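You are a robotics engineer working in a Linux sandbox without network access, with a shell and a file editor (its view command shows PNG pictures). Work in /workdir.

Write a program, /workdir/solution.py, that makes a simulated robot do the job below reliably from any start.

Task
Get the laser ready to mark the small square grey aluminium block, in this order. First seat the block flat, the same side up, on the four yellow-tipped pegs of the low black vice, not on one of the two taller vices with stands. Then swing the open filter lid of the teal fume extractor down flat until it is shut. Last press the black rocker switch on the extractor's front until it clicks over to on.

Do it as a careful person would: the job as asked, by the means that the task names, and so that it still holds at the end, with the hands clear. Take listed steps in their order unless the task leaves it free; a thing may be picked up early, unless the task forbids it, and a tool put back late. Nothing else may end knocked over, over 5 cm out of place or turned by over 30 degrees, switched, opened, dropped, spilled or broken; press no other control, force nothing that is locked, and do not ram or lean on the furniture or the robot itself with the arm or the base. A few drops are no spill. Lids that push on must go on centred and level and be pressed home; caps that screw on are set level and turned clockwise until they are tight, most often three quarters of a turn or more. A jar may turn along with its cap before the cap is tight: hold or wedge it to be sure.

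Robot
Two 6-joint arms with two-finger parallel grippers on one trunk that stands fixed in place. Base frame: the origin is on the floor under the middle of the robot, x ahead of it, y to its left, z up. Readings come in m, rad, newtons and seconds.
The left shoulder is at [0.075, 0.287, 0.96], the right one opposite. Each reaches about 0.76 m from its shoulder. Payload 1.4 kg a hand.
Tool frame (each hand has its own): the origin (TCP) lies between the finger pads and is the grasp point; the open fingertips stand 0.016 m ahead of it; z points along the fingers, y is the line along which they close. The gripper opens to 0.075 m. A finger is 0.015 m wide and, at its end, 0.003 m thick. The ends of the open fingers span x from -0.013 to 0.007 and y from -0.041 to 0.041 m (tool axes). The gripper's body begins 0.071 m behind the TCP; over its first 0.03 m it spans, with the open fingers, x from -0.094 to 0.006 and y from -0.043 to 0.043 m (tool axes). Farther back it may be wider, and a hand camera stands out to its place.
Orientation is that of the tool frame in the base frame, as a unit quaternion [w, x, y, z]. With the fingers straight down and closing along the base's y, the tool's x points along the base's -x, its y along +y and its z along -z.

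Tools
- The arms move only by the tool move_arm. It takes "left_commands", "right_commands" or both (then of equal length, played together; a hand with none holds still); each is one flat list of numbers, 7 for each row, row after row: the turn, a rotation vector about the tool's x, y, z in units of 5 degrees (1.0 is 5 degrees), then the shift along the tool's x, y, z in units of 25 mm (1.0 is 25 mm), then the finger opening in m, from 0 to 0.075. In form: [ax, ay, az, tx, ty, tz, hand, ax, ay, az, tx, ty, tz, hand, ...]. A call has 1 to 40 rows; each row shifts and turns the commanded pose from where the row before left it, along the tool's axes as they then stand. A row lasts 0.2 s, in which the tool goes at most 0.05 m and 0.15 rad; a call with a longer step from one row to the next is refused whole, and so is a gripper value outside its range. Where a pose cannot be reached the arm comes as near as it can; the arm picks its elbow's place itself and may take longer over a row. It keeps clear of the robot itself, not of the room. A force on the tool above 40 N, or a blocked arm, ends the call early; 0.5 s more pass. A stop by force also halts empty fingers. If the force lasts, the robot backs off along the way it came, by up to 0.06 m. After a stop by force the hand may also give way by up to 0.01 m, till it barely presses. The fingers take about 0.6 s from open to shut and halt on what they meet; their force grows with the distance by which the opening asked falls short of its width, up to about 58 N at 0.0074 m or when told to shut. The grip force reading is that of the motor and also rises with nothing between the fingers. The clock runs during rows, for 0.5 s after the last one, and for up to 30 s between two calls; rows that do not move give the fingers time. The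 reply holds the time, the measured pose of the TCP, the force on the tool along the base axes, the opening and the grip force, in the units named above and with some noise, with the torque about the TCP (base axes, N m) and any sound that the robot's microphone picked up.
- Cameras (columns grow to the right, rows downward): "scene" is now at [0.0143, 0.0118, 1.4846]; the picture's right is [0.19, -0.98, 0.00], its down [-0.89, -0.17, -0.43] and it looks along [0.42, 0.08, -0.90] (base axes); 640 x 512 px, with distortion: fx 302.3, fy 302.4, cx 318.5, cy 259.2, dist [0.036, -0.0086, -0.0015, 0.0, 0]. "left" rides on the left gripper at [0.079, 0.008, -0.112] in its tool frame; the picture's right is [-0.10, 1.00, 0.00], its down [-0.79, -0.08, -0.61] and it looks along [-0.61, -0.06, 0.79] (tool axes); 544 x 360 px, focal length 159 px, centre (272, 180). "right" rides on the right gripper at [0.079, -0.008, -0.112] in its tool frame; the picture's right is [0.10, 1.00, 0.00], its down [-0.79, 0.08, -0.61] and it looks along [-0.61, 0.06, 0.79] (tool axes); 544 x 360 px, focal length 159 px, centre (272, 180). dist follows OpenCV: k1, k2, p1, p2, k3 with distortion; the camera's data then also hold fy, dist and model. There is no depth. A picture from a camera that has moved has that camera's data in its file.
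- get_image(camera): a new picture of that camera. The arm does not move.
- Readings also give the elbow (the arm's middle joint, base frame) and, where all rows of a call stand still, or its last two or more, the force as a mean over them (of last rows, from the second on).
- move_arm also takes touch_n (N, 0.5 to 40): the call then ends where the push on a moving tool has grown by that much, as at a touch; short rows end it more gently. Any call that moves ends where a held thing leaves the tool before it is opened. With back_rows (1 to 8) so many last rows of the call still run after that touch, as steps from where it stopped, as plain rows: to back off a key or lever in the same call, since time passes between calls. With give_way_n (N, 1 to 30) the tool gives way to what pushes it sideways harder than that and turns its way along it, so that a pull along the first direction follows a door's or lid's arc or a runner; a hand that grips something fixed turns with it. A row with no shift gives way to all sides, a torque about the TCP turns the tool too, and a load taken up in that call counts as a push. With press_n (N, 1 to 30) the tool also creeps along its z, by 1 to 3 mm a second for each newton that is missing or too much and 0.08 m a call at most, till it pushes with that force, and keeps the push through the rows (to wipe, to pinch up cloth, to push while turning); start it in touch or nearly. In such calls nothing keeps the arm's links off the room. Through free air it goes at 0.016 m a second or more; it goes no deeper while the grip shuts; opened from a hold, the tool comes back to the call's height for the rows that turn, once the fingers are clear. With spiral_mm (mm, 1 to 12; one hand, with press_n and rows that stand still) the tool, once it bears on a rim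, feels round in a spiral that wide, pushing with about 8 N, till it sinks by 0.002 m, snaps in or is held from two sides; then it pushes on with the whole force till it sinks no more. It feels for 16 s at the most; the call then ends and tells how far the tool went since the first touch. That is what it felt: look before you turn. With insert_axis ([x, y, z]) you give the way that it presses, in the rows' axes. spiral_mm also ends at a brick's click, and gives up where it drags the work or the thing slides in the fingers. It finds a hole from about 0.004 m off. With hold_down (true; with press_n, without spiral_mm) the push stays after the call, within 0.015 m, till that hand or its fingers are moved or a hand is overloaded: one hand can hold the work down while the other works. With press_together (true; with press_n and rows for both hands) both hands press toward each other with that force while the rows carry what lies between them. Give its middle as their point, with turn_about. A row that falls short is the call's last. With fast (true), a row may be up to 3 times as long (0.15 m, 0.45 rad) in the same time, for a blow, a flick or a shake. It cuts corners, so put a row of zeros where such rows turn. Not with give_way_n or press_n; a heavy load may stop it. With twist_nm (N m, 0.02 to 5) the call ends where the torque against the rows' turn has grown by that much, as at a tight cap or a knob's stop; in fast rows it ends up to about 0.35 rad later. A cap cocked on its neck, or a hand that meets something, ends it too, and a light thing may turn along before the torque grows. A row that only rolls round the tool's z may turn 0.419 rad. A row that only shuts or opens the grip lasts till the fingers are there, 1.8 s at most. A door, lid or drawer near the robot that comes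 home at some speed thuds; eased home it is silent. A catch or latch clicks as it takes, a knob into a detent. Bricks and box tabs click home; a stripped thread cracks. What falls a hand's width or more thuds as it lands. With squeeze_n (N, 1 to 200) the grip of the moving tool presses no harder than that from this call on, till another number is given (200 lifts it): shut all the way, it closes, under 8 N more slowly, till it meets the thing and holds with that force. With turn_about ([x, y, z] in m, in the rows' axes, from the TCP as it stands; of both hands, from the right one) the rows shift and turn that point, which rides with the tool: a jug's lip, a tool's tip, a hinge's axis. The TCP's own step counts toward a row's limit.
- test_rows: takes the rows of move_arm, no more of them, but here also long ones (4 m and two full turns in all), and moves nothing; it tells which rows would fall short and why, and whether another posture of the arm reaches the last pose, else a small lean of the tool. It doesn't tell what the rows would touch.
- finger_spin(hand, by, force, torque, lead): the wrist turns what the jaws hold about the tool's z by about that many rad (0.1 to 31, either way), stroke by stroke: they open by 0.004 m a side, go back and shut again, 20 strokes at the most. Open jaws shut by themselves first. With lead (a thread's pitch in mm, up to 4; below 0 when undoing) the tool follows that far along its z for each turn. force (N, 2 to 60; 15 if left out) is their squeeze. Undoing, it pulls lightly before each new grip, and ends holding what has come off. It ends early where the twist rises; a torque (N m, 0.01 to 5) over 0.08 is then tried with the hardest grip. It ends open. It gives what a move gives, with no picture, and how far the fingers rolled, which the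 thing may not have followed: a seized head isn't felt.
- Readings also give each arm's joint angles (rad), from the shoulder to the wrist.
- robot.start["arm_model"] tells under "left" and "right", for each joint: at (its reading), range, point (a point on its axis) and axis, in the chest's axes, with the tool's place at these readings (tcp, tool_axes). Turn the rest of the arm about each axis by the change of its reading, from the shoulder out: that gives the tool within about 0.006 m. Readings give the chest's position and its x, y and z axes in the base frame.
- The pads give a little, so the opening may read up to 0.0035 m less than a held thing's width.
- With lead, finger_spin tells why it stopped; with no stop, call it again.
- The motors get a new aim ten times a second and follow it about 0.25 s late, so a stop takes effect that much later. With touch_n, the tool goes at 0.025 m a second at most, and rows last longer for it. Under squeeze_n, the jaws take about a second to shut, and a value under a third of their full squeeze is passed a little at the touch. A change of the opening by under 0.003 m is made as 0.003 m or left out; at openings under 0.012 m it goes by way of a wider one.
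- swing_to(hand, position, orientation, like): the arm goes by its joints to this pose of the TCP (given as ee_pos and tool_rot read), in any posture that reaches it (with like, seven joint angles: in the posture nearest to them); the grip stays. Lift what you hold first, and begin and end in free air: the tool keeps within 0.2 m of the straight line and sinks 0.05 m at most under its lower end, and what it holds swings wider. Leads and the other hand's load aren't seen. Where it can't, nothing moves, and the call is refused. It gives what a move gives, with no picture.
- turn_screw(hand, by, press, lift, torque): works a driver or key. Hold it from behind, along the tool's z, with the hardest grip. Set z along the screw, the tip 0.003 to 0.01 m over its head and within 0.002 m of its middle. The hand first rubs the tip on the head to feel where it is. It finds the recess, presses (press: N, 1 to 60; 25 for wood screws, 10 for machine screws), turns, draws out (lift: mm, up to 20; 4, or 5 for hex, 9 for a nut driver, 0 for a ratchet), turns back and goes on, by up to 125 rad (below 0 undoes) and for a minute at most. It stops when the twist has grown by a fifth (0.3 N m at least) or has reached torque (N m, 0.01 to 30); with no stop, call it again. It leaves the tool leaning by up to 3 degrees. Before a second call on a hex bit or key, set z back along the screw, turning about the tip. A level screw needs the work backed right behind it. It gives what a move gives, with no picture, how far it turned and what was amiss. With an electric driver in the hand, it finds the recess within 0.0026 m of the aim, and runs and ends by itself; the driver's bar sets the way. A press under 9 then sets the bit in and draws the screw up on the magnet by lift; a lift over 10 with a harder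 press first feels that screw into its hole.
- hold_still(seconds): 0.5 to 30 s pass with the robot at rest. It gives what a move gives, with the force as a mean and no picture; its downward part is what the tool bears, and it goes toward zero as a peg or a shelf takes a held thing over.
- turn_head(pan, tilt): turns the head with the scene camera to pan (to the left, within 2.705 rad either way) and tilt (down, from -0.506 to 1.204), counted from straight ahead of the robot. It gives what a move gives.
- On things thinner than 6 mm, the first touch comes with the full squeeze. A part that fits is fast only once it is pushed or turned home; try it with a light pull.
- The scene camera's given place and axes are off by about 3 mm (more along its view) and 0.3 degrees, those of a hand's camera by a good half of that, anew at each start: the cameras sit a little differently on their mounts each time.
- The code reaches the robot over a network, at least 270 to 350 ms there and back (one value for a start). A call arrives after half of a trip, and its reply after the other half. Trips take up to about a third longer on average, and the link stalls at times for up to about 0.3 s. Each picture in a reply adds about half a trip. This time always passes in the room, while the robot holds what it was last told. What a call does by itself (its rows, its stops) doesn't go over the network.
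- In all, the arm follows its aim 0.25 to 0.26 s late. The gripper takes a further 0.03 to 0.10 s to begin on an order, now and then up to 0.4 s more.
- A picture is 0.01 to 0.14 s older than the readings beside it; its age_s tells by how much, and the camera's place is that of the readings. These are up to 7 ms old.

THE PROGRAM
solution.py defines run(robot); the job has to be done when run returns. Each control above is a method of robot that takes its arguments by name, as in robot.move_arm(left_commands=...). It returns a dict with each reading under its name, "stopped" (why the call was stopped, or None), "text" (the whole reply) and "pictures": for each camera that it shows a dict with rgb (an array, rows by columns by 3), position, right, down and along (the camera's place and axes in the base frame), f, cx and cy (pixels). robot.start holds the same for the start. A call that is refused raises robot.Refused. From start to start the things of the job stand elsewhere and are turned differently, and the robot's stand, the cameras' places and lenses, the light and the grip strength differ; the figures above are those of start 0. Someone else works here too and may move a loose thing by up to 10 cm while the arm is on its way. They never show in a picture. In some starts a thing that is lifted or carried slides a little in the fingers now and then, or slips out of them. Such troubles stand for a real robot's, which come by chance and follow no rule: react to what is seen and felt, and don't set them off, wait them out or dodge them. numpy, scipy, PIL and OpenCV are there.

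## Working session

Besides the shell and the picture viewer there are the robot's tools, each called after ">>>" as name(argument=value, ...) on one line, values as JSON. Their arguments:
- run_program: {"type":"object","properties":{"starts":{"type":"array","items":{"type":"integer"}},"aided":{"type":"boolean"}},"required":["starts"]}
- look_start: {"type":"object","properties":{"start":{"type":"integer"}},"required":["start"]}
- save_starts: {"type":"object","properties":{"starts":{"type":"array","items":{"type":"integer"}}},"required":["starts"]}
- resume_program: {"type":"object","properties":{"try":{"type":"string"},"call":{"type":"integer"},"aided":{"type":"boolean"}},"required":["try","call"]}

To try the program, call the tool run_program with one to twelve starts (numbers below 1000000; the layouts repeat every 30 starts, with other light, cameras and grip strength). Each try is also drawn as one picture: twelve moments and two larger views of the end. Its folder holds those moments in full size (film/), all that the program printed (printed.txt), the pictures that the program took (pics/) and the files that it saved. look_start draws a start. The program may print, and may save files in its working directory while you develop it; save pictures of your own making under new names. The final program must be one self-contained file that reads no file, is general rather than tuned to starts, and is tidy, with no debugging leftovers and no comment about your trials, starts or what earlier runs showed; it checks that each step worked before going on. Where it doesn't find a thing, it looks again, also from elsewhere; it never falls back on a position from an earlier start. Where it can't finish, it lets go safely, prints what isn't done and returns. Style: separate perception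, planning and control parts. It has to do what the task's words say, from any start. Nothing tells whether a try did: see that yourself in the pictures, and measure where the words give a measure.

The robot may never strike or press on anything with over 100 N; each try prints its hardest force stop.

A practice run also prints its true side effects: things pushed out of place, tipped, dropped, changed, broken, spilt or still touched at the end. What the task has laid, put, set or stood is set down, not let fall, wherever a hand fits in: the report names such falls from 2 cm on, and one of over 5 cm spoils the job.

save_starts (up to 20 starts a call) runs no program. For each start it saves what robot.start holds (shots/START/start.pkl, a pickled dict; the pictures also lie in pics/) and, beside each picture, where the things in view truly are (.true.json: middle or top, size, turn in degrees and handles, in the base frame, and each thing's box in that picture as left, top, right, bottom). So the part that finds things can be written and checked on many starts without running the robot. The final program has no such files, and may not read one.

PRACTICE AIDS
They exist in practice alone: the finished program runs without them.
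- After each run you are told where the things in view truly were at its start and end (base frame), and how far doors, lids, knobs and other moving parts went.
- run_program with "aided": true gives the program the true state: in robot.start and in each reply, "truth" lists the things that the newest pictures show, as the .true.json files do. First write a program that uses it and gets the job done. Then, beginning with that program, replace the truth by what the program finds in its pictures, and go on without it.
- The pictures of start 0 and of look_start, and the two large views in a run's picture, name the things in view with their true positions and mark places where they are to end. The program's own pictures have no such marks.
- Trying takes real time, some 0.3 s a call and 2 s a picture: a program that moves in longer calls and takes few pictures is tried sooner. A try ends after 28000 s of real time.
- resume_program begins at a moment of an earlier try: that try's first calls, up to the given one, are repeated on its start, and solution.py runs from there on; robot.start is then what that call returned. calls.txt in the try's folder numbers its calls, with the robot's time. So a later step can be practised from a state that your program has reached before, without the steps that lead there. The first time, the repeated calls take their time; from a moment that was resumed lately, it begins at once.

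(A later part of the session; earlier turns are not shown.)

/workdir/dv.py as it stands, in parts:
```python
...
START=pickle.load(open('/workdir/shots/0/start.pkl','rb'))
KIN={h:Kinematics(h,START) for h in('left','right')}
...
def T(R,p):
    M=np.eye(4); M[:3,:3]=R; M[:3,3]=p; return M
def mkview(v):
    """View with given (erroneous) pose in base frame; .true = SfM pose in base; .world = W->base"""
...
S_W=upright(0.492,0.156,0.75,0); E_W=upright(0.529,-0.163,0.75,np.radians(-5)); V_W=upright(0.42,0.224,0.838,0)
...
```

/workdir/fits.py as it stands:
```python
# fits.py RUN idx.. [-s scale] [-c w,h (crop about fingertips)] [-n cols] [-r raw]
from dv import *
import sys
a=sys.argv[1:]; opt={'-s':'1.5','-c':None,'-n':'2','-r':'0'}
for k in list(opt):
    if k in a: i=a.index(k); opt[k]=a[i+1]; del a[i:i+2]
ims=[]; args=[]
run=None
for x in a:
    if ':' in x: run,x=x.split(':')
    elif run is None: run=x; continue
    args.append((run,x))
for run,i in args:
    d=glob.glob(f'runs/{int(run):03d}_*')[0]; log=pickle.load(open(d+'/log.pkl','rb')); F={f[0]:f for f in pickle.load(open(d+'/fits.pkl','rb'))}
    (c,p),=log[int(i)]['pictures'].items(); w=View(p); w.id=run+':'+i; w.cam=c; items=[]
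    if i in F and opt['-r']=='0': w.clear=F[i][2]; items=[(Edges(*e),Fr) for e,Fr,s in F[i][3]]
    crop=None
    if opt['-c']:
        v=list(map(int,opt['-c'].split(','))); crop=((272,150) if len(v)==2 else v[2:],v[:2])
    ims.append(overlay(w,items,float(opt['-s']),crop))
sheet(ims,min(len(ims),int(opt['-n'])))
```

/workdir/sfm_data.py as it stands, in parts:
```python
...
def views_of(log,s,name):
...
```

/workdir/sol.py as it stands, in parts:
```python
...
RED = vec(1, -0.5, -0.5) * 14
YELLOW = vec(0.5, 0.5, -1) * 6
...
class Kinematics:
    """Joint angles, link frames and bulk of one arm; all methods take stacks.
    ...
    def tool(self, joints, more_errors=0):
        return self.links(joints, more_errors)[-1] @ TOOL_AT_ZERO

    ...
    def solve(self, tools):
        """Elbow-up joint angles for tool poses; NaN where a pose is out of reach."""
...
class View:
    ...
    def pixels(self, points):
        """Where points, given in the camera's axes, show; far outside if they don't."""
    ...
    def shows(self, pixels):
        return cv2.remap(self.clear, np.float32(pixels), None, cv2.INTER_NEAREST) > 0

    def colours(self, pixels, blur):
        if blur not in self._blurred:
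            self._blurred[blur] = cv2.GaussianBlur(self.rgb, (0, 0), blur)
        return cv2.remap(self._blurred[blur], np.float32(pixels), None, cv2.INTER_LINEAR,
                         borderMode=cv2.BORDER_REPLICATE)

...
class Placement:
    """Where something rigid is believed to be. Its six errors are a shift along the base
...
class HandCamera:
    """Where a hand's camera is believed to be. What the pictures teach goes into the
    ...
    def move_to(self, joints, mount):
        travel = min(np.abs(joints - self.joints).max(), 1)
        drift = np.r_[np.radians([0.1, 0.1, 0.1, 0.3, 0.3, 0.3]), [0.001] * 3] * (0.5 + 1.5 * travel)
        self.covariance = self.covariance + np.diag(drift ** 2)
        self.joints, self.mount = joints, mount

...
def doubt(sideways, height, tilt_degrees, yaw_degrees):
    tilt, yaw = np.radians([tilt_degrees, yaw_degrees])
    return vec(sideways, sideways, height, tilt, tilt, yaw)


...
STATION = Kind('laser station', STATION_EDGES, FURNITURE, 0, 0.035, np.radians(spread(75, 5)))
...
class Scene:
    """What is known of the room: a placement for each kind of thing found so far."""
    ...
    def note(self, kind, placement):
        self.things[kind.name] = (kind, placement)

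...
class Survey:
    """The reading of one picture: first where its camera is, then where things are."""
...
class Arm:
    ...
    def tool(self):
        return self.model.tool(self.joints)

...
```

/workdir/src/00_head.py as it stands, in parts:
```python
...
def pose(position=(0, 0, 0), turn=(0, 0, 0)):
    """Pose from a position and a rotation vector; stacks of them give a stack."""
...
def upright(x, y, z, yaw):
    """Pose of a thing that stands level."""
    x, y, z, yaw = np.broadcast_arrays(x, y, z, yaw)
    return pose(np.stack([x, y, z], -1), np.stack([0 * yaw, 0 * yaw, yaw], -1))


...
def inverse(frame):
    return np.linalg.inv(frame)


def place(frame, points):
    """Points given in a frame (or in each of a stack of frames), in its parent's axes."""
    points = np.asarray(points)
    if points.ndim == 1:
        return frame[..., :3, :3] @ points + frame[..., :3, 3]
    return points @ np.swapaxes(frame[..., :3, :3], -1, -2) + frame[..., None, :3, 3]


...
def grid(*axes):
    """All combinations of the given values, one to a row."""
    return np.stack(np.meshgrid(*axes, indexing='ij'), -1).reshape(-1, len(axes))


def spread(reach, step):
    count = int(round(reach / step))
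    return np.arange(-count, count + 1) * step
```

>>> run_program(starts=[0], aided=true)

```text
start 0: the program ran to its end; ended at 65 s after 37 calls; force stops 0; side effects: none; picture: runs/007_start0/film.png
truly, at the start (base frame, m): aluminium block middle [0.358, 0.334, 0.76], turned 75.0 degrees; flat peg vice pegs top [0.42, 0.224, 0.824], turned -90.0 degrees; extractor filter lid middle [0.57, -0.251, 0.854], turned to 80.0 degrees (shut 0.0, open 88.0); extractor switch middle [0.526, -0.163, 0.804], turned to -12.0 degrees (shut -12.0, open 12.0); lens cap middle [0.472, 0.129, 1.09], turned -90.0 degrees; flat peg vice screw middle [0.42, 0.177, 0.802], turned to 0.0 degrees (shut 0.0, open 360.0); key strap middle [0.494, -0.297, 1.098]; flat peg vice jaw middle [0.42, 0.204, 0.811], slid to -0.0 (shut -0.018, open 0.002); mouse menu button middle [0.433, -0.154, 0.775], slid to -0.0 (shut 0.0, open 0.001); mouse click button middle [0.436, -0.177, 0.775], slid to -0.0 (shut 0.0, open 0.001); flat peg vice middle [0.42, 0.222, 0.811], turned -90.0 degrees; laser key middle [0.472, -0.35, 1.113], turned to -0.0 degrees (shut 0.0, open 90.0); wireless mouse middle [0.453, -0.164, 0.767], turned -83.0 degrees; wooden stick middle [0.439, -0.082, 0.753], turned -90.0 degrees; long hex key middle [0.454, -0.097, 0.752], turned -90.0 degrees; white backing tile middle [0.492, 0.156, 0.78], turned -90.0 degrees
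truly, at the end (base frame, m): aluminium block middle [0.44, 0.372, 0.76], turned 77.0 degrees; flat peg vice pegs top [0.42, 0.224, 0.824], turned -90.0 degrees; extractor filter lid middle [0.57, -0.251, 0.854], turned to 80.0 degrees (shut 0.0, open 88.0); extractor switch middle [0.526, -0.163, 0.804], turned to -12.0 degrees (shut -12.0, open 12.0); key strap middle [0.494, -0.297, 1.098]; laser key middle [0.472, -0.35, 1.113], turned to -0.0 degrees (shut 0.0, open 90.0); tray side clamp middle [0.491, 0.309, 0.976], slid to 0.0 (shut 0.0, open 0.064); emergency stop middle [0.469, -0.405, 1.116], slid to 0.0 (shut 0.0, open 0.007); laptop tray middle [0.532, 0.512, 0.985], turned to -0.0 degrees (shut 0.0, open 40.0); spare key middle [0.531, -0.312, 1.174], turned -91.0 degrees; lens locker door middle [0.456, 0.517, 0.827], turned to 0.0 degrees (shut 0.0, open 100.0); stop screw middle [0.388, 0.272, 0.779], turned -90.0 degrees; white plastic block middle [0.381, 0.468, 0.757], turned -90.0 degrees; laser source button middle [0.485, -0.464, 1.117], slid to -0.0 (shut 0.0, open 0.003); flat peg vice middle [0.42, 0.222, 0.811], turned -90.0 degrees; sheet clamp bar middle [0.528, -0.422, 1.166], turned -92.0 degrees
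truly, parts that move: extractor filter lid turns from 0 (shut) to 88 (open) degrees: 80 at the start, 80 to 80 on the way, 80 at the end; extractor switch turns from -12 (shut) to 12 (open) degrees: -12 at the start, -12 to -12 on the way, -12 at the end; flat peg vice screw turns from 0 (shut) to 360 (open) degrees: 0 at the start, 0 to 0 on the way, 0 at the end; flat peg vice jaw slides from -18 (shut) to 2 (open) mm: -0 at the start, -0 to -0 on the way, -0 at the end; mouse menu button slides from 0 (shut) to 1 (open) mm: -0 at the start, -0 to -0 on the way, -0 at the end; mouse click button slides from 0 (shut) to 1 (open) mm: -0 at the start, -0 to -0 on the way, -0 at the end; laser key turns from 0 (shut) to 90 (open) degrees: -0 at the start, -0 to -0 on the way, -0 at the end; tray side clamp slides from 0 (shut) to 64 (open) mm: 0 at the start, 0 to 0 on the way, 0 at the end
.0/45N
  21 PIC hand oriented True sup [0.73 0.  ] len [70.  0.] corr [-1.1  0.6 -0.4] [0.1 0.2 0.2]
<- pick_up 
-> put_down cpu 8.3
     route 2 room [ 2.6 12.1]
  22 l rows 16 tool [422.5 221.3 879.2] lag [2.  0.9 3.6] [-0.3 -0.4 -0.4] F [0.5, 0.9, 1.0] w 0.0/44N
  23 PIC hand oriented True sup [0.79 0.71] len [172.  26.] corr [ 0.2  2.1 -0.1] [-0.  -0.2  0.6]
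       ok  low vice sup 0.79 len 86 at [424.6 220.3 837.9] yaw 0.3 tilt 0.0 | truth off [ 4.6 -3.7] yaw 0.3
  24 l rows 2 tool [422.  218.7 868.9] lag [ 1.8 -0.2  3.4] [ 0.1 -0.2 -0. ] F [1.8, 0.8, 1.0] w 0.0/44N
  25 l rows 1 tool [420.  220.  865.9] lag [ 0.9 -0.4  3. ] [ 0.3 -0.2  0. ] F [-0.3, 0.7, 1.6] w 0.0/44N
     settled [-0.5  0.4  0.1] [ 0.1 -0.1 -0.1]
  26 PIC hand oriented True sup [0.77 0.72] len [173.  26.] corr [-0.8  0.1 -0.4] [-0.  -0.1  0. ]
       ok  low vice sup 0.82 len 84 at [424.9 220.2 837.9] yaw 0.4 tilt 0.0 | truth off [ 4.9 -3.8] yaw 0.4
  27 l rows 1 tool [419.8 219.9 863.5] lag [ 0.7 -0.   3.6] [ 0.5 -0.3  0.1] F [-0.6, -0.2, 2.5] w 0.0/45N
  28 l rows 1 tool [419.2 220.4 861.4] lag [-1.3  0.6  0.5] [0.2 0.2 0.2] F [-4.3, 2.6, -0.7] w 0.0/45N
  29 l rows 1 tool [420.1 219.4 861.9] lag [-2.   1.  -1.3] [0.  0.3 0.2] F [-2.0, 0.5, -0.1] w 0.0/44N
  30 l rows 1 tool [421.1 219.5 863. ] lag [-1.6  1.3 -2.5] [0.1 0.4 0.2] F [-1.4, 1.0, -0.5] w 0.0/44N
     settled [ 0.4 -0.  -0.8] [-0.1  0.  -0. ]
  31 l rows 3 tool [424.1 218.6 860.9] lag [2.  0.  3.7] [ 0.1 -0.4  0.1] F [1.2, -0.5, 1.8] w 0.0/45N
  32 PIC hand oriented True sup [0.77 0.72] len [164.  25.] corr [ 0.6 -0.6  0.7] [-0.2 -0.1 -0.1]
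       ok  low vice sup 0.79 len 86 at [424.9 220.4 837.9] yaw 0.4 tilt 0.0 | truth off [ 4.9 -3.6] yaw 0.4
  33 l rows 3 tool [424.7 217.9 861.6] lag [1.7 0.2 3.3] [ 0.1 -0.3  0.1] F [-0.7, 0.1, 1.9] w 56.6/0N
  34 PIC hand oriented True sup [0.8  0.72] len [164.  25.] corr [-0.3  0.2 -0.4] [ 0.1 -0.   0.1]
       ok  low vice sup 0.79 len 86 at [424.9 220.4 837.9] yaw 0.4 tilt 0.0 | truth off [ 4.9 -3.6] yaw 0.4
  35 l rows 5 tool [405.1 217.6 902. ] lag [-1.6 -0.1 -6.5] [0.1 0.7 0.2] F [1.2, 0.5, -2.3] w 56.6/0N
  36 PIC hand oriented True sup [0.82 0.73] len [190.  25.] corr [-0.1  0.7 -1.1] [ 0.1  0.1 -0.1]
       ok  low vice sup 0.81 len 78 at [424.7 220.5 837.8] yaw 0.1 tilt 0.1 | truth off [ 4.7 -3.5] yaw 0.1
-> rest cpu 9.7
     route 1 room [ 5.6 63.6]
  37 l rows 12 tool [321.8 394.1 994.6] lag [-0.4 -1.4 -5. ] [ 0.   0.6 -0.2] F [0.4, -0.4, -1.1] w 56.6/0N
END cpu 9.8
```

```bash
cd /workdir && head -62 runs/007_start0/printed.txt; cat runs/007_start0/calls.txt | head -24
```

```text
-> get_bearings cpu 0.5
-> find_station cpu 0.5
       ok  laser station sup 0.80 len 162 at [497.8 153.9 750. ] yaw 0.1 tilt 0.0 | truth off [ 5.8 -2.1] yaw 0.1
<- find_station 
-> rest cpu 1.7
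     route 3 room [39.5 66.3]
   3 l rows 31 tool [ 321.4  393.2 1058.8] lag [-1.4 -2.2 -1.1] [ 0.3  0.4 -0.2] F [-3.1, -1.4, -1.9] w 74.9/0N
-> rest cpu 2.8
     route 1 room [66. 60.]
   4 r rows 7 tool [ 333.8 -251.5 1058.1] lag [-1.3  0.5 -1.5] [0.  0.4 0.3] F [2.0, 1.4, 2.6] w 74.9/0N
-> find_station cpu 2.9
       ok  laser station sup 0.87 len 384 at [497.2 153.2 750. ] yaw 0.0 tilt 0.0 | truth off [ 5.2 -2.8] yaw 0.0
<- find_station 
   8 PIC scene oriented True sup [0.87] len [385.] corr [ 0.  -0.   1.9] [-0.   0.1 -0.1]
       ok  fume extractor sup 0.92 len 33 at [ 535.2 -166.1  750. ] yaw -4.5 tilt 0.0 | truth off [ 6.2 -3.1]
       ok  low vice sup 0.93 len 33 at [424.9 220.8 838. ] yaw -0.4 tilt 0.0 | truth off [ 4.9 -3.2] yaw -0.4
       ok  aluminium block sup 0.59 len 17 at [365.  340.9 760. ] yaw -7.8 tilt 0.0 | truth off [7.  6.9] yaw 7.2
-> seat_block cpu 5.4
-> pick_up cpu 5.5
-> inspect cpu 5.5
     route 1 room [66.2 39.4]
   9 l rows 9 tool [337.3 341.8 898.7] lag [-0.8  1.1 -1.3] [-0.2  0.6 -0.4] F [3.6, 0.5, 1.9] w 74.9/0N
  10 PIC hand oriented True sup [0.79 0.68] len [312.  20.] corr [ 1.9 -2.2 -5.7] [ 2.  -2.4  1.3]
       NO  aluminium block sup 0.34 len 35 at [364.9 341.1 760. ] yaw -10.9 tilt 0.0 | truth off [6.9 7.1] yaw 4.1
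       ok  aluminium block sup 0.96 len 35 at [362.8 331.1 760. ] yaw 75.1 tilt 0.0 | truth off [ 4.8 -2.9] yaw 0.1
<- inspect True
Grip(cost=np.float64(5.449791448145807), side=np.int64(0), pitch=np.float64(0.6981317007977318), opening=0.064)
     route 1 room [40.9 16.9]
  11 l rows 16 tool [355.9 311.1 812.5] lag [-1.4 -0.4 -0.4] [0.2 0.4 0.3] F [-1.5, 1.9, 1.1] w 64.0/0N
  12 PIC hand oriented True sup [0.79 0.  ] len [62.  0.] corr [ 1.  -1.8  0.6] [0.5 0.3 0.1]
       NO  aluminium block sup 0.08 len 30 at [361.4 331.7 760. ] yaw 74.9 tilt 0.0 | truth off [-78.6 -40.3] yaw -2.1
       NO  aluminium block sup 0.50 len 66 at [355.1 236.  794. ] yaw 0.4 tilt 0.0 | truth off [ -84.9 -136. ] yaw 13.4
  13 l rows 3 tool [361.8 316.  792.7] lag [ 2.4 -2.8  1.5] [ 0.4  0.5 -0.2] F [-0.6, -0.3, 1.3] w 64.0/0N
  14 l rows 1 tool [358.4 318.4 790.7] lag [ 1.5 -3.   1.1] [ 0.7  0.6 -0.3] F [2.1, -2.2, 2.2] w 64.0/0N
     settled [-1.1 -0.4 -0.6] [0.2 0.1 0.1]
  15 PIC hand oriented True sup [0.84 0.  ] len [61.  0.] corr [ 0.4 -0.1  0.2] [-0.1 -0.   0.1]
       NO  aluminium block sup 0.14 len 27 at [361.4 330.1 759.9] yaw 74.8 tilt 0.0 | truth off [-78.6 -41.9] yaw -2.2
       NO  aluminium block sup 0.40 len 22 at [376.6 439.8 760.1] yaw 35.6 tilt 0.0 | truth off [-63.4  67.8] yaw -41.4
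  16 l rows 5 tool [362.2 326.4 770.5] lag [ 2.6 -2.9  1. ] [ 0.4  0.5 -0.3] F [-0.9, -1.2, 2.2] w 64.0/0N
     settled [ 0.7  0.3 -0.1] [-0.2 -0.  -0.2]
  17 PIC hand oriented True sup [0.77 0.  ] len [55.  0.] corr [ 0.3 -0.1  0.3] [-0.  -0.2 -0. ]
       NO  aluminium block sup 0.06 len 23 at [362.3 331.1 760. ] yaw 75.0 tilt 0.0 | truth off [-77.7 -40.9] yaw -2.0
       NO  aluminium block sup 0.41 len 14 at [353.3 436.7 760. ] yaw 22.8 tilt 0.0 | truth off [-86.7  64.7] yaw 35.8
  18 l rows 3 tool [362.4 326.9 769.8] lag [ 2.8 -2.2  0.2] [ 0.5  0.5 -0.3] F [-1.9, -0.1, 2.3] w 0.0/44N
  19 PIC hand oriented True sup [0.66 0.  ] len [68.  0.] corr [0.3 0.2 0.4] [-0.1  0.1 -0.1]
  20 l rows 4 tool [357.6 315.3 798. ] lag [-2.3  0.5 -5.2] [-0.6  0.3  0.5] F [0.1, 0.9, -1.9] w 0.0/45N
  21 PIC hand oriented True sup [0.73 0.  ] len [70.  0.] corr [-1.1  0.6 -0.4] [0.1 0.2 0.2]
<- pick_up 
-> put_down cpu 8.3
     route 2 room [ 2.6 12.1]
  22 l rows 16 tool [422.5 221.3 879.2] lag [2.  0.9 3.6] [-0.3 -0.4 -0.4] F [0.5, 0.9, 1.0] w 0.0/44N
  23 PIC hand oriented True sup [0.79 0.71] len [172.  26.] corr [ 0.2  2.1 -0.1] [-0.  -0.2  0.6]
       ok  low vice sup 0.79 len 86 at [424.6 220.3 837.9] yaw 0.3 tilt 0.0 | truth off [ 4.6 -3.7] yaw 0.3
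  24 l rows 2 tool [422.  218.7 868.9] lag [ 1.8 -0.2  3.4] [ 0.1 -0.2 -0. ] F [1.8, 0.8, 1.0] w 0.0/44N
  25 l rows 1 tool [420.  220.  865.9] lag [ 0.9 -0.4  3. ] [ 0.3 -0.2  0. ] F [-0.3, 0.7, 1.6] w 0.0/44N
     settled [-0.5  0.4  0.1] [ 0.1 -0.1 -0.1]
  26 PIC hand oriented True sup [0.77 0.72] len [173.  26.] corr [-0.8  0.1 -0.4] [-0.  -0.1  0. ]
       ok  low vice sup 0.82 len 84 at [424.9 220.2 837.9] yaw 0.4 tilt 0.0 | truth off [ 4.9 -3.8] yaw 0.4
  27 l rows 1 tool [419.8 219.9 863.5] lag [ 0.7 -0.   3.6] [ 0.5 -0.3  0.1] F [-0.6, -0.2, 2.5] w 0.0/45N
  28 l rows 1 tool [419.2 220.4 861.4] lag [-1.3  0.6  0.5] [0.2 0.2 0.2] F [-4.3, 2.6, -0.7] w 0.0/45N
  29 l rows 1 tool [420.1 219.4 861.9] lag [-2.   1.  -1.3] [0.  0.3 0.2] F [-2.0, 0.5, -0.1] w 0.0/44N
  30 l rows 1 tool [421.1 219.5 863. ] lag [-1.6  1.3 -2.5] [0.1 0.4 0.2] F [-1.4, 1.0, -0.5] w 0.0/44N
1 1.4 s turn_head
2 1.8 s get_image
3 11.3 s move_arm
4 13.7 s move_arm
5 15.2 s turn_head
6 15.6 s get_image
7 18.2 s turn_head
8 18.5 s get_image
9 22.7 s move_arm
10 23.1 s get_image
11 28.0 s move_arm
12 28.4 s get_image
13 30.7 s move_arm
14 31.8 s move_arm
15 32.2 s get_image
16 34.8 s move_arm
17 35.4 s get_image
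18 38.0 s move_arm
19 38.4 s get_image
20 40.4 s move_arm
21 40.8 s get_image
22 45.6 s move_arm
23 46.0 s get_image
24 47.6 s move_arm
```

```bash
cd /workdir && python fits.py 7 10 12 15 32 -s 1.4 && cp v/m.png v/a.png && python fits.py 7 8 -s 5 -c 150,100,270,290 && cp v/m.png v/b.png && python fits.py 7 8 -s 1 && python -c "
import cv2,numpy as np
from viz import sheet
a,b,c=[cv2.imread('v/'+n) for n in('a.png','b.png','m.png')]
out=np.zeros((a.shape[0]+512,a.shape[1],3),np.uint8); out[:a.shape[0]]=a; out[a.shape[0]:a.shape[0]+500,:750]=b; out[a.shape[0]:,760:1400]=c; cv2.imwrite('v/m.png',out)"
```

```text
(no output)
```

View /workdir/v/m.png

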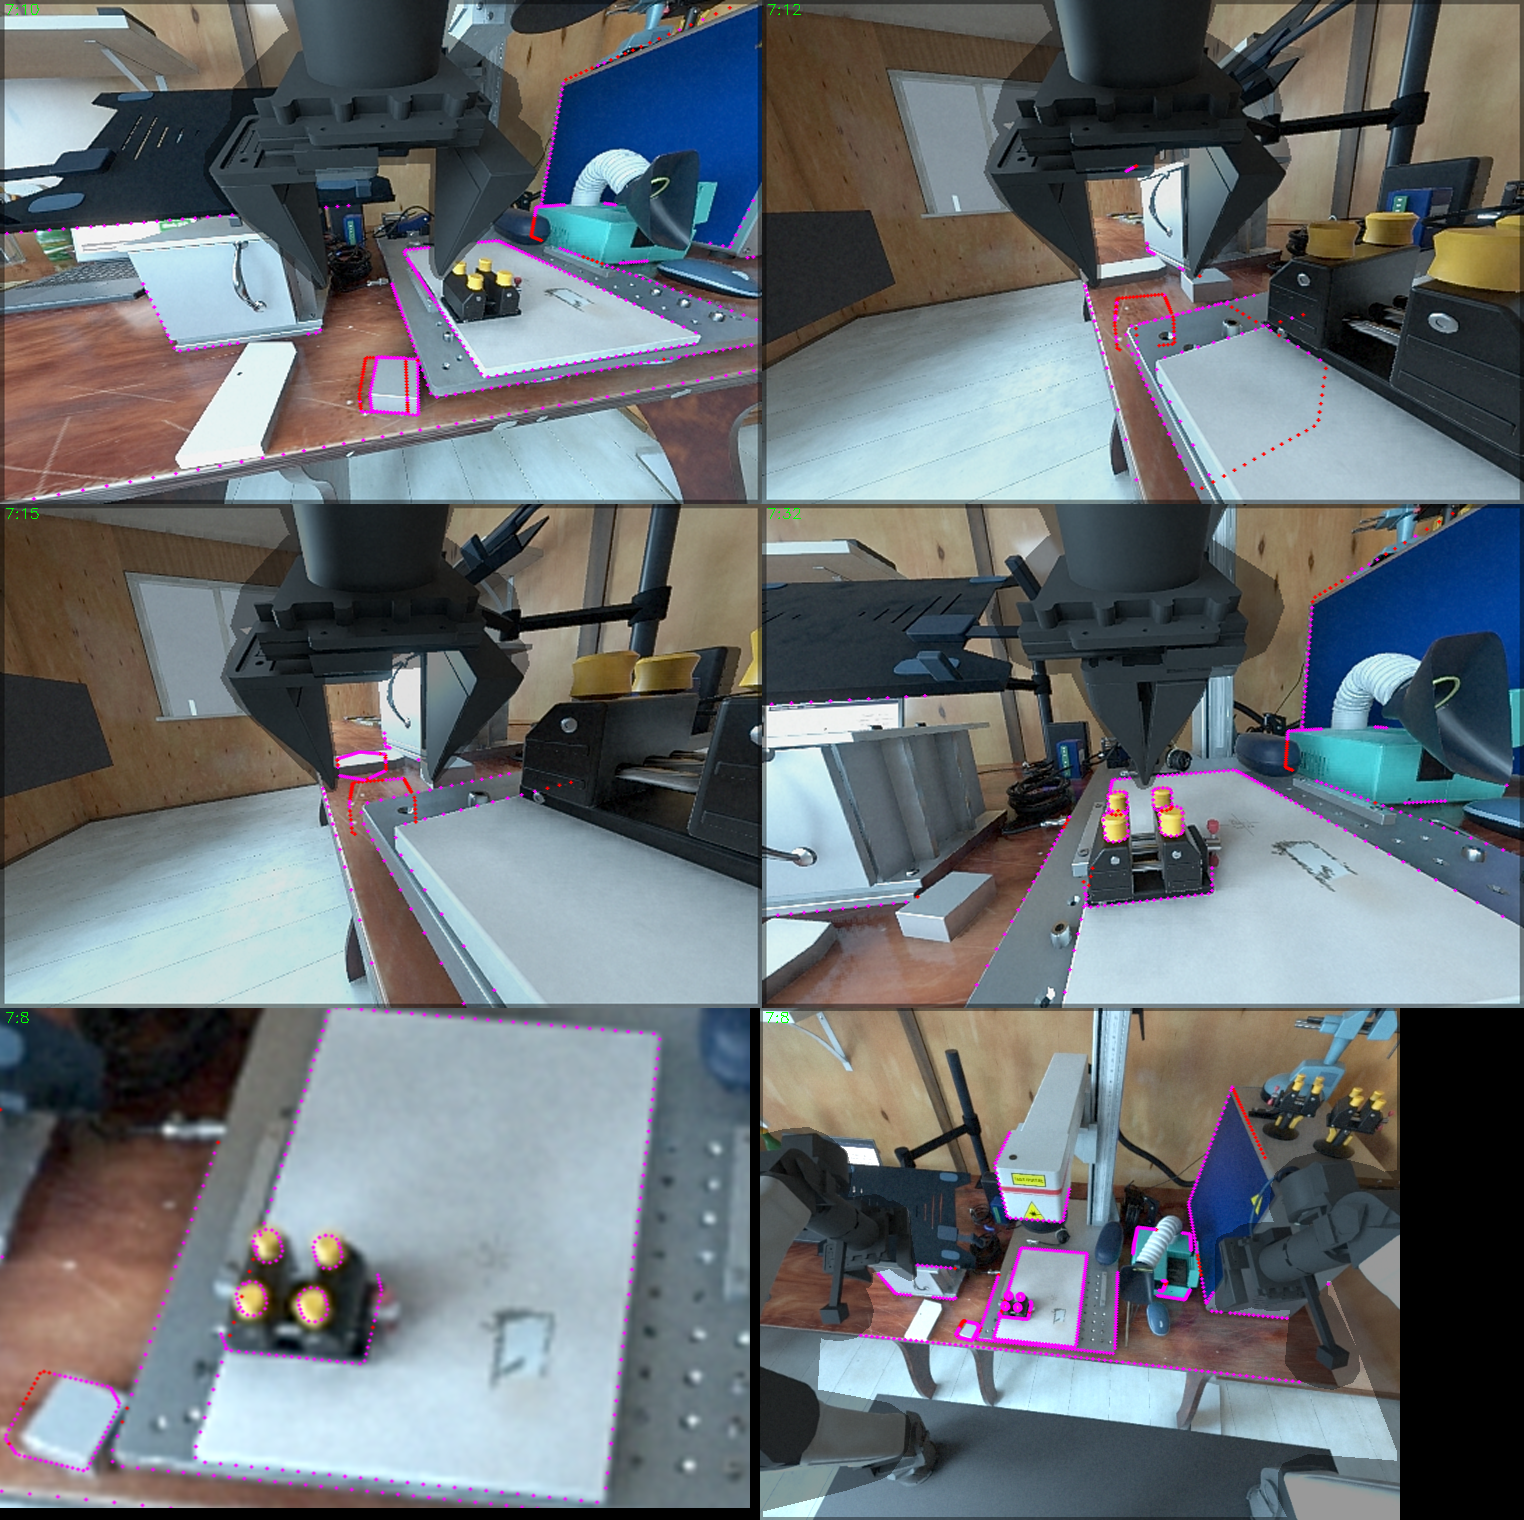

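```bash
cd /workdir && cat > t18.py <<'E'
from dv import *
import sys
def aims_of(log):
    aim={}; r=log[0]
    rd=lambda r,h:T(q2R(r[h+'_tool_rot']),r[h+'_ee_pos'])
    for h in KIN: aim[h]=rd(r,h)
    last=r
    for i,r in enumerate(log):
        if r.get('tool')=='move_arm':
            for h in KIN:
                if h+'_commands' in r['args']:
                    A=[aim[h]]
                    for row in np.reshape(r['args'][h+'_commands'],(-1,7)): A.append(A[-1]@pose(row[3:6]*0.025,row[:3]*np.radians(5)))
                    aim[h]=rd(r,h) if r['stopped'] else A[-1]
                    yield i,h,A,last,r
        if 'left_ee_pos' in r: last=r
if __name__=='__main__':
    log=pickle.load(open(glob.glob(f'runs/{int(sys.argv[1]):03d}_*')[0]+'/log.pkl','rb'))
    for i,h,A,a,b in aims_of(log):
        qa=KIN[h].solve(np.array(A)); q0,q1=(np.delete(r[h+'_joint angles'],2) for r in(a,b))
        print(i,h[0],'moved',np.round((q1-q0)*1000).astype(int),'\tlag',np.round((qa[-1]-q1)*1000).astype(int))
E
python t18.py 7
```

```text
3 l moved [-1077  -379   101  -145     5  -725] 	lag [-3  3 -6 -4  4 -5]
4 r moved [-318 -356  204 -272   11 -483] 	lag [-1  0 -6 -3 -2 -7]
9 l moved [ 160 -117  792 -841  -97 -151] 	lag [ 2 -4  0 -3 -5 -4]
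11 l moved [ 396  529 -157  141  797 1696] 	lag [  2   9 -11  10   8  11]
13 l moved [ -24   63   30 -125    5  -33] 	lag [-4  3  7 -4  8 -3]
14 l moved [ -3   0  14 -11   6  -5] 	lag [-5  6 -1  3 11  0]
16 l moved [ -30   75   12 -104    0  -28] 	lag [-4  2  6 -4  9 -5]
18 l moved [-2  3  2 -7  0 -4] 	lag [-2 -1  4  3  9 -1]
20 l moved [ 44 -89 -37 174   0  56] 	lag [ -1 -17  -3   8   3   1]
22 l moved [   78  -283    16  -382  -517 -1276] 	lag [ 2  5  6 -5 -7 -6]
24 l moved [ 11  27  17 -39   0  20] 	lag [  0   3  10 -11   3   1]
25 l moved [ -2   0  14 -13   0   0] 	lag [ 2  7  6 -8  6  2]
27 l moved [ 0  7  2 -9  0  0] 	lag [ 4 11  0 -4 10  5]
28 l moved [ 3  8 -3  5  9  3] 	lag [ 3  7 -3 -5  5  4]
29 l moved [ 0  0  0 -5 -4  0] 	lag [ 2  3 -6 -1  4  4]
30 l moved [-1  0 -4  2  0  0] 	lag [ 1 -1 -5  1  3  3]
31 l moved [  0  11   5 -28   0   0] 	lag [ 1  5  7 -7  1  3]
33 l moved [ 0  0  0  0 -1  0] 	lag [ 1  5  7 -7  2  3]
35 l moved [  19 -156  -40  209    8   12] 	lag [ -1 -11 -11  12   3   2]
37 l moved [-667 -153 -352  756 -199 -251] 	lag [ -3  -2 -17   9  -1  -5]
```

```bash
cd /workdir && cat > t19.py <<'E'
from dv import *
for s in range(30):
    st=pickle.load(open(f'shots/{s}/start.pkl','rb')); out=[]
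    B=[t for c in('scene','left','right') for t in json.load(open(f'shots/{s}/pics/000_{c}.true.json'))['things'] if t['name']=='aluminium block']
    if not B: continue
    B=upright(*B[0]['centre'],np.radians(B[0]['yaw']))
    for v in views_of([st],s,'s'):
        w=mkview(v); cam=w.frame
        if v['cam']=='right': continue
        sc=Scene(); sc.note(STATION,Placement(w.world@S_W,doubt(1e-4,1e-4,.01,.01)))
        if v['cam']=='scene': c=Placement(w.frame,doubt(.003,.004,.3,.3))
        else: h=v['cam']; c=HandCamera(Kinematics(h,START),w.q[h]); c.move_to(w.q[h],inverse(KIN[h].tool(w.q[h]))@w.frame)
        sv=Survey(sc,w,c); Ci=inverse(sv.eye)
        px=w.pixels(place(Ci@B,grid(spread(.012,.008),spread(.012,.008),[.01])))[None]
        tp=w.pixels(place(Ci@w.world@S_W,grid(spread(.14,.02),spread(.09,.02),[.034])))[None]
        if w.shows(px).all() and sv.oriented:
            col=w.colours(px,0.7)[0]; m=col.mean(0); t=np.median(w.colours(tp,0.7)[w.shows(tp)],0) if w.shows(tp).any() else np.ones(3)
            out.append('%s L %.2f red %.2f yel %.2f sd %.3f | tile L %.2f red %.2f'%(v['cam'][0],m.mean(),m@RED/14/m.mean(),m@YELLOW/6/m.mean(),col.mean(1).std()/m.mean(),t.mean(),t@RED/14/t.mean()))
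    print(s,'   '.join(out))
E
python t19.py
```

```text
0 l L 0.83 red -0.23 yel -0.20 sd 0.025 | tile L 0.79 red -0.16
1 l L 0.70 red -0.27 yel -0.23 sd 0.062 | tile L 0.75 red -0.20
2 s L 0.60 red -0.23 yel -0.18 sd 0.076 | tile L 0.75 red -0.17   l L 0.61 red -0.11 yel -0.08 sd 0.050 | tile L 0.79 red -0.15
3 l L 0.85 red -0.24 yel -0.18 sd 0.051 | tile L 0.78 red -0.11
4 l L 0.56 red -0.22 yel -0.18 sd 0.060 | tile L 0.68 red -0.14
5 l L 0.71 red -0.18 yel -0.13 sd 0.047 | tile L 0.75 red -0.09
6 l L 0.78 red -0.25 yel -0.21 sd 0.065 | tile L 0.78 red -0.16
7 s L 0.67 red -0.18 yel -0.14 sd 0.048 | tile L 0.68 red -0.09
8 s L 0.63 red -0.21 yel -0.19 sd 0.041 | tile L 0.68 red -0.15
9 s L 0.49 red -0.20 yel -0.14 sd 0.106 | tile L 0.67 red -0.16   l L 0.55 red -0.23 yel -0.19 sd 0.083 | tile L 0.73 red -0.22
10 l L 0.86 red -0.27 yel -0.22 sd 0.044 | tile L 0.82 red -0.19
11 l L 0.84 red -0.26 yel -0.21 sd 0.023 | tile L 0.77 red -0.17
12 s L 0.59 red -0.13 yel -0.12 sd 0.056 | tile L 0.65 red -0.03   l L 0.62 red -0.08 yel -0.06 sd 0.053 | tile L 0.82 red -0.11
13 l L 0.79 red -0.25 yel -0.20 sd 0.041 | tile L 0.72 red -0.12
14 s L 0.45 red -0.21 yel -0.20 sd 0.110 | tile L 0.72 red -0.14
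15 l L 0.85 red -0.27 yel -0.23 sd 0.037 | tile L 0.78 red -0.19
16 s L 0.72 red -0.25 yel -0.22 sd 0.053 | tile L 0.69 red -0.18   l L 0.58 red -0.27 yel -0.24 sd 0.044 | tile L 0.65 red -0.23
17 l L 0.91 red -0.16 yel -0.13 sd 0.054 | tile L 0.86 red -0.07
18 s L 0.94 red -0.29 yel -0.25 sd 0.024 | tile L 0.79 red -0.22   l L 0.72 red -0.24 yel -0.18 sd 0.049 | tile L 0.66 red -0.18
19 s L 0.67 red -0.27 yel -0.22 sd 0.066 | tile L 0.82 red -0.23   l L 0.50 red -0.24 yel -0.19 sd 0.045 | tile L 0.64 red -0.20
20 l L 0.79 red -0.09 yel -0.08 sd 0.029 | tile L 0.83 red -0.01
21 l L 0.84 red -0.28 yel -0.25 sd 0.058 | tile L 0.72 red -0.18
22 s L 0.65 red -0.20 yel -0.18 sd 0.049 | tile L 0.62 red -0.13   l L 0.61 red -0.22 yel -0.19 sd 0.036 | tile L 0.67 red -0.17
23 s L 0.62 red -0.20 yel -0.17 sd 0.043 | tile L 0.73 red -0.17
24 l L 0.75 red -0.19 yel -0.17 sd 0.056 | tile L 0.82 red -0.13
25 s L 0.67 red -0.25 yel -0.23 sd 0.049 | tile L 0.73 red -0.17   l L 0.60 red -0.21 yel -0.18 sd 0.067 | tile L 0.77 red -0.18
26 l L 0.71 red -0.22 yel -0.18 sd 0.066 | tile L 0.78 red -0.16
27 l L 0.84 red -0.21 yel -0.19 sd 0.033 | tile L 0.84 red -0.15
28 s L 0.67 red -0.16 yel -0.13 sd 0.090 | tile L 0.87 red -0.17
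29 s L 0.65 red -0.18 yel -0.12 sd 0.072 | tile L 0.83 red -0.15
```

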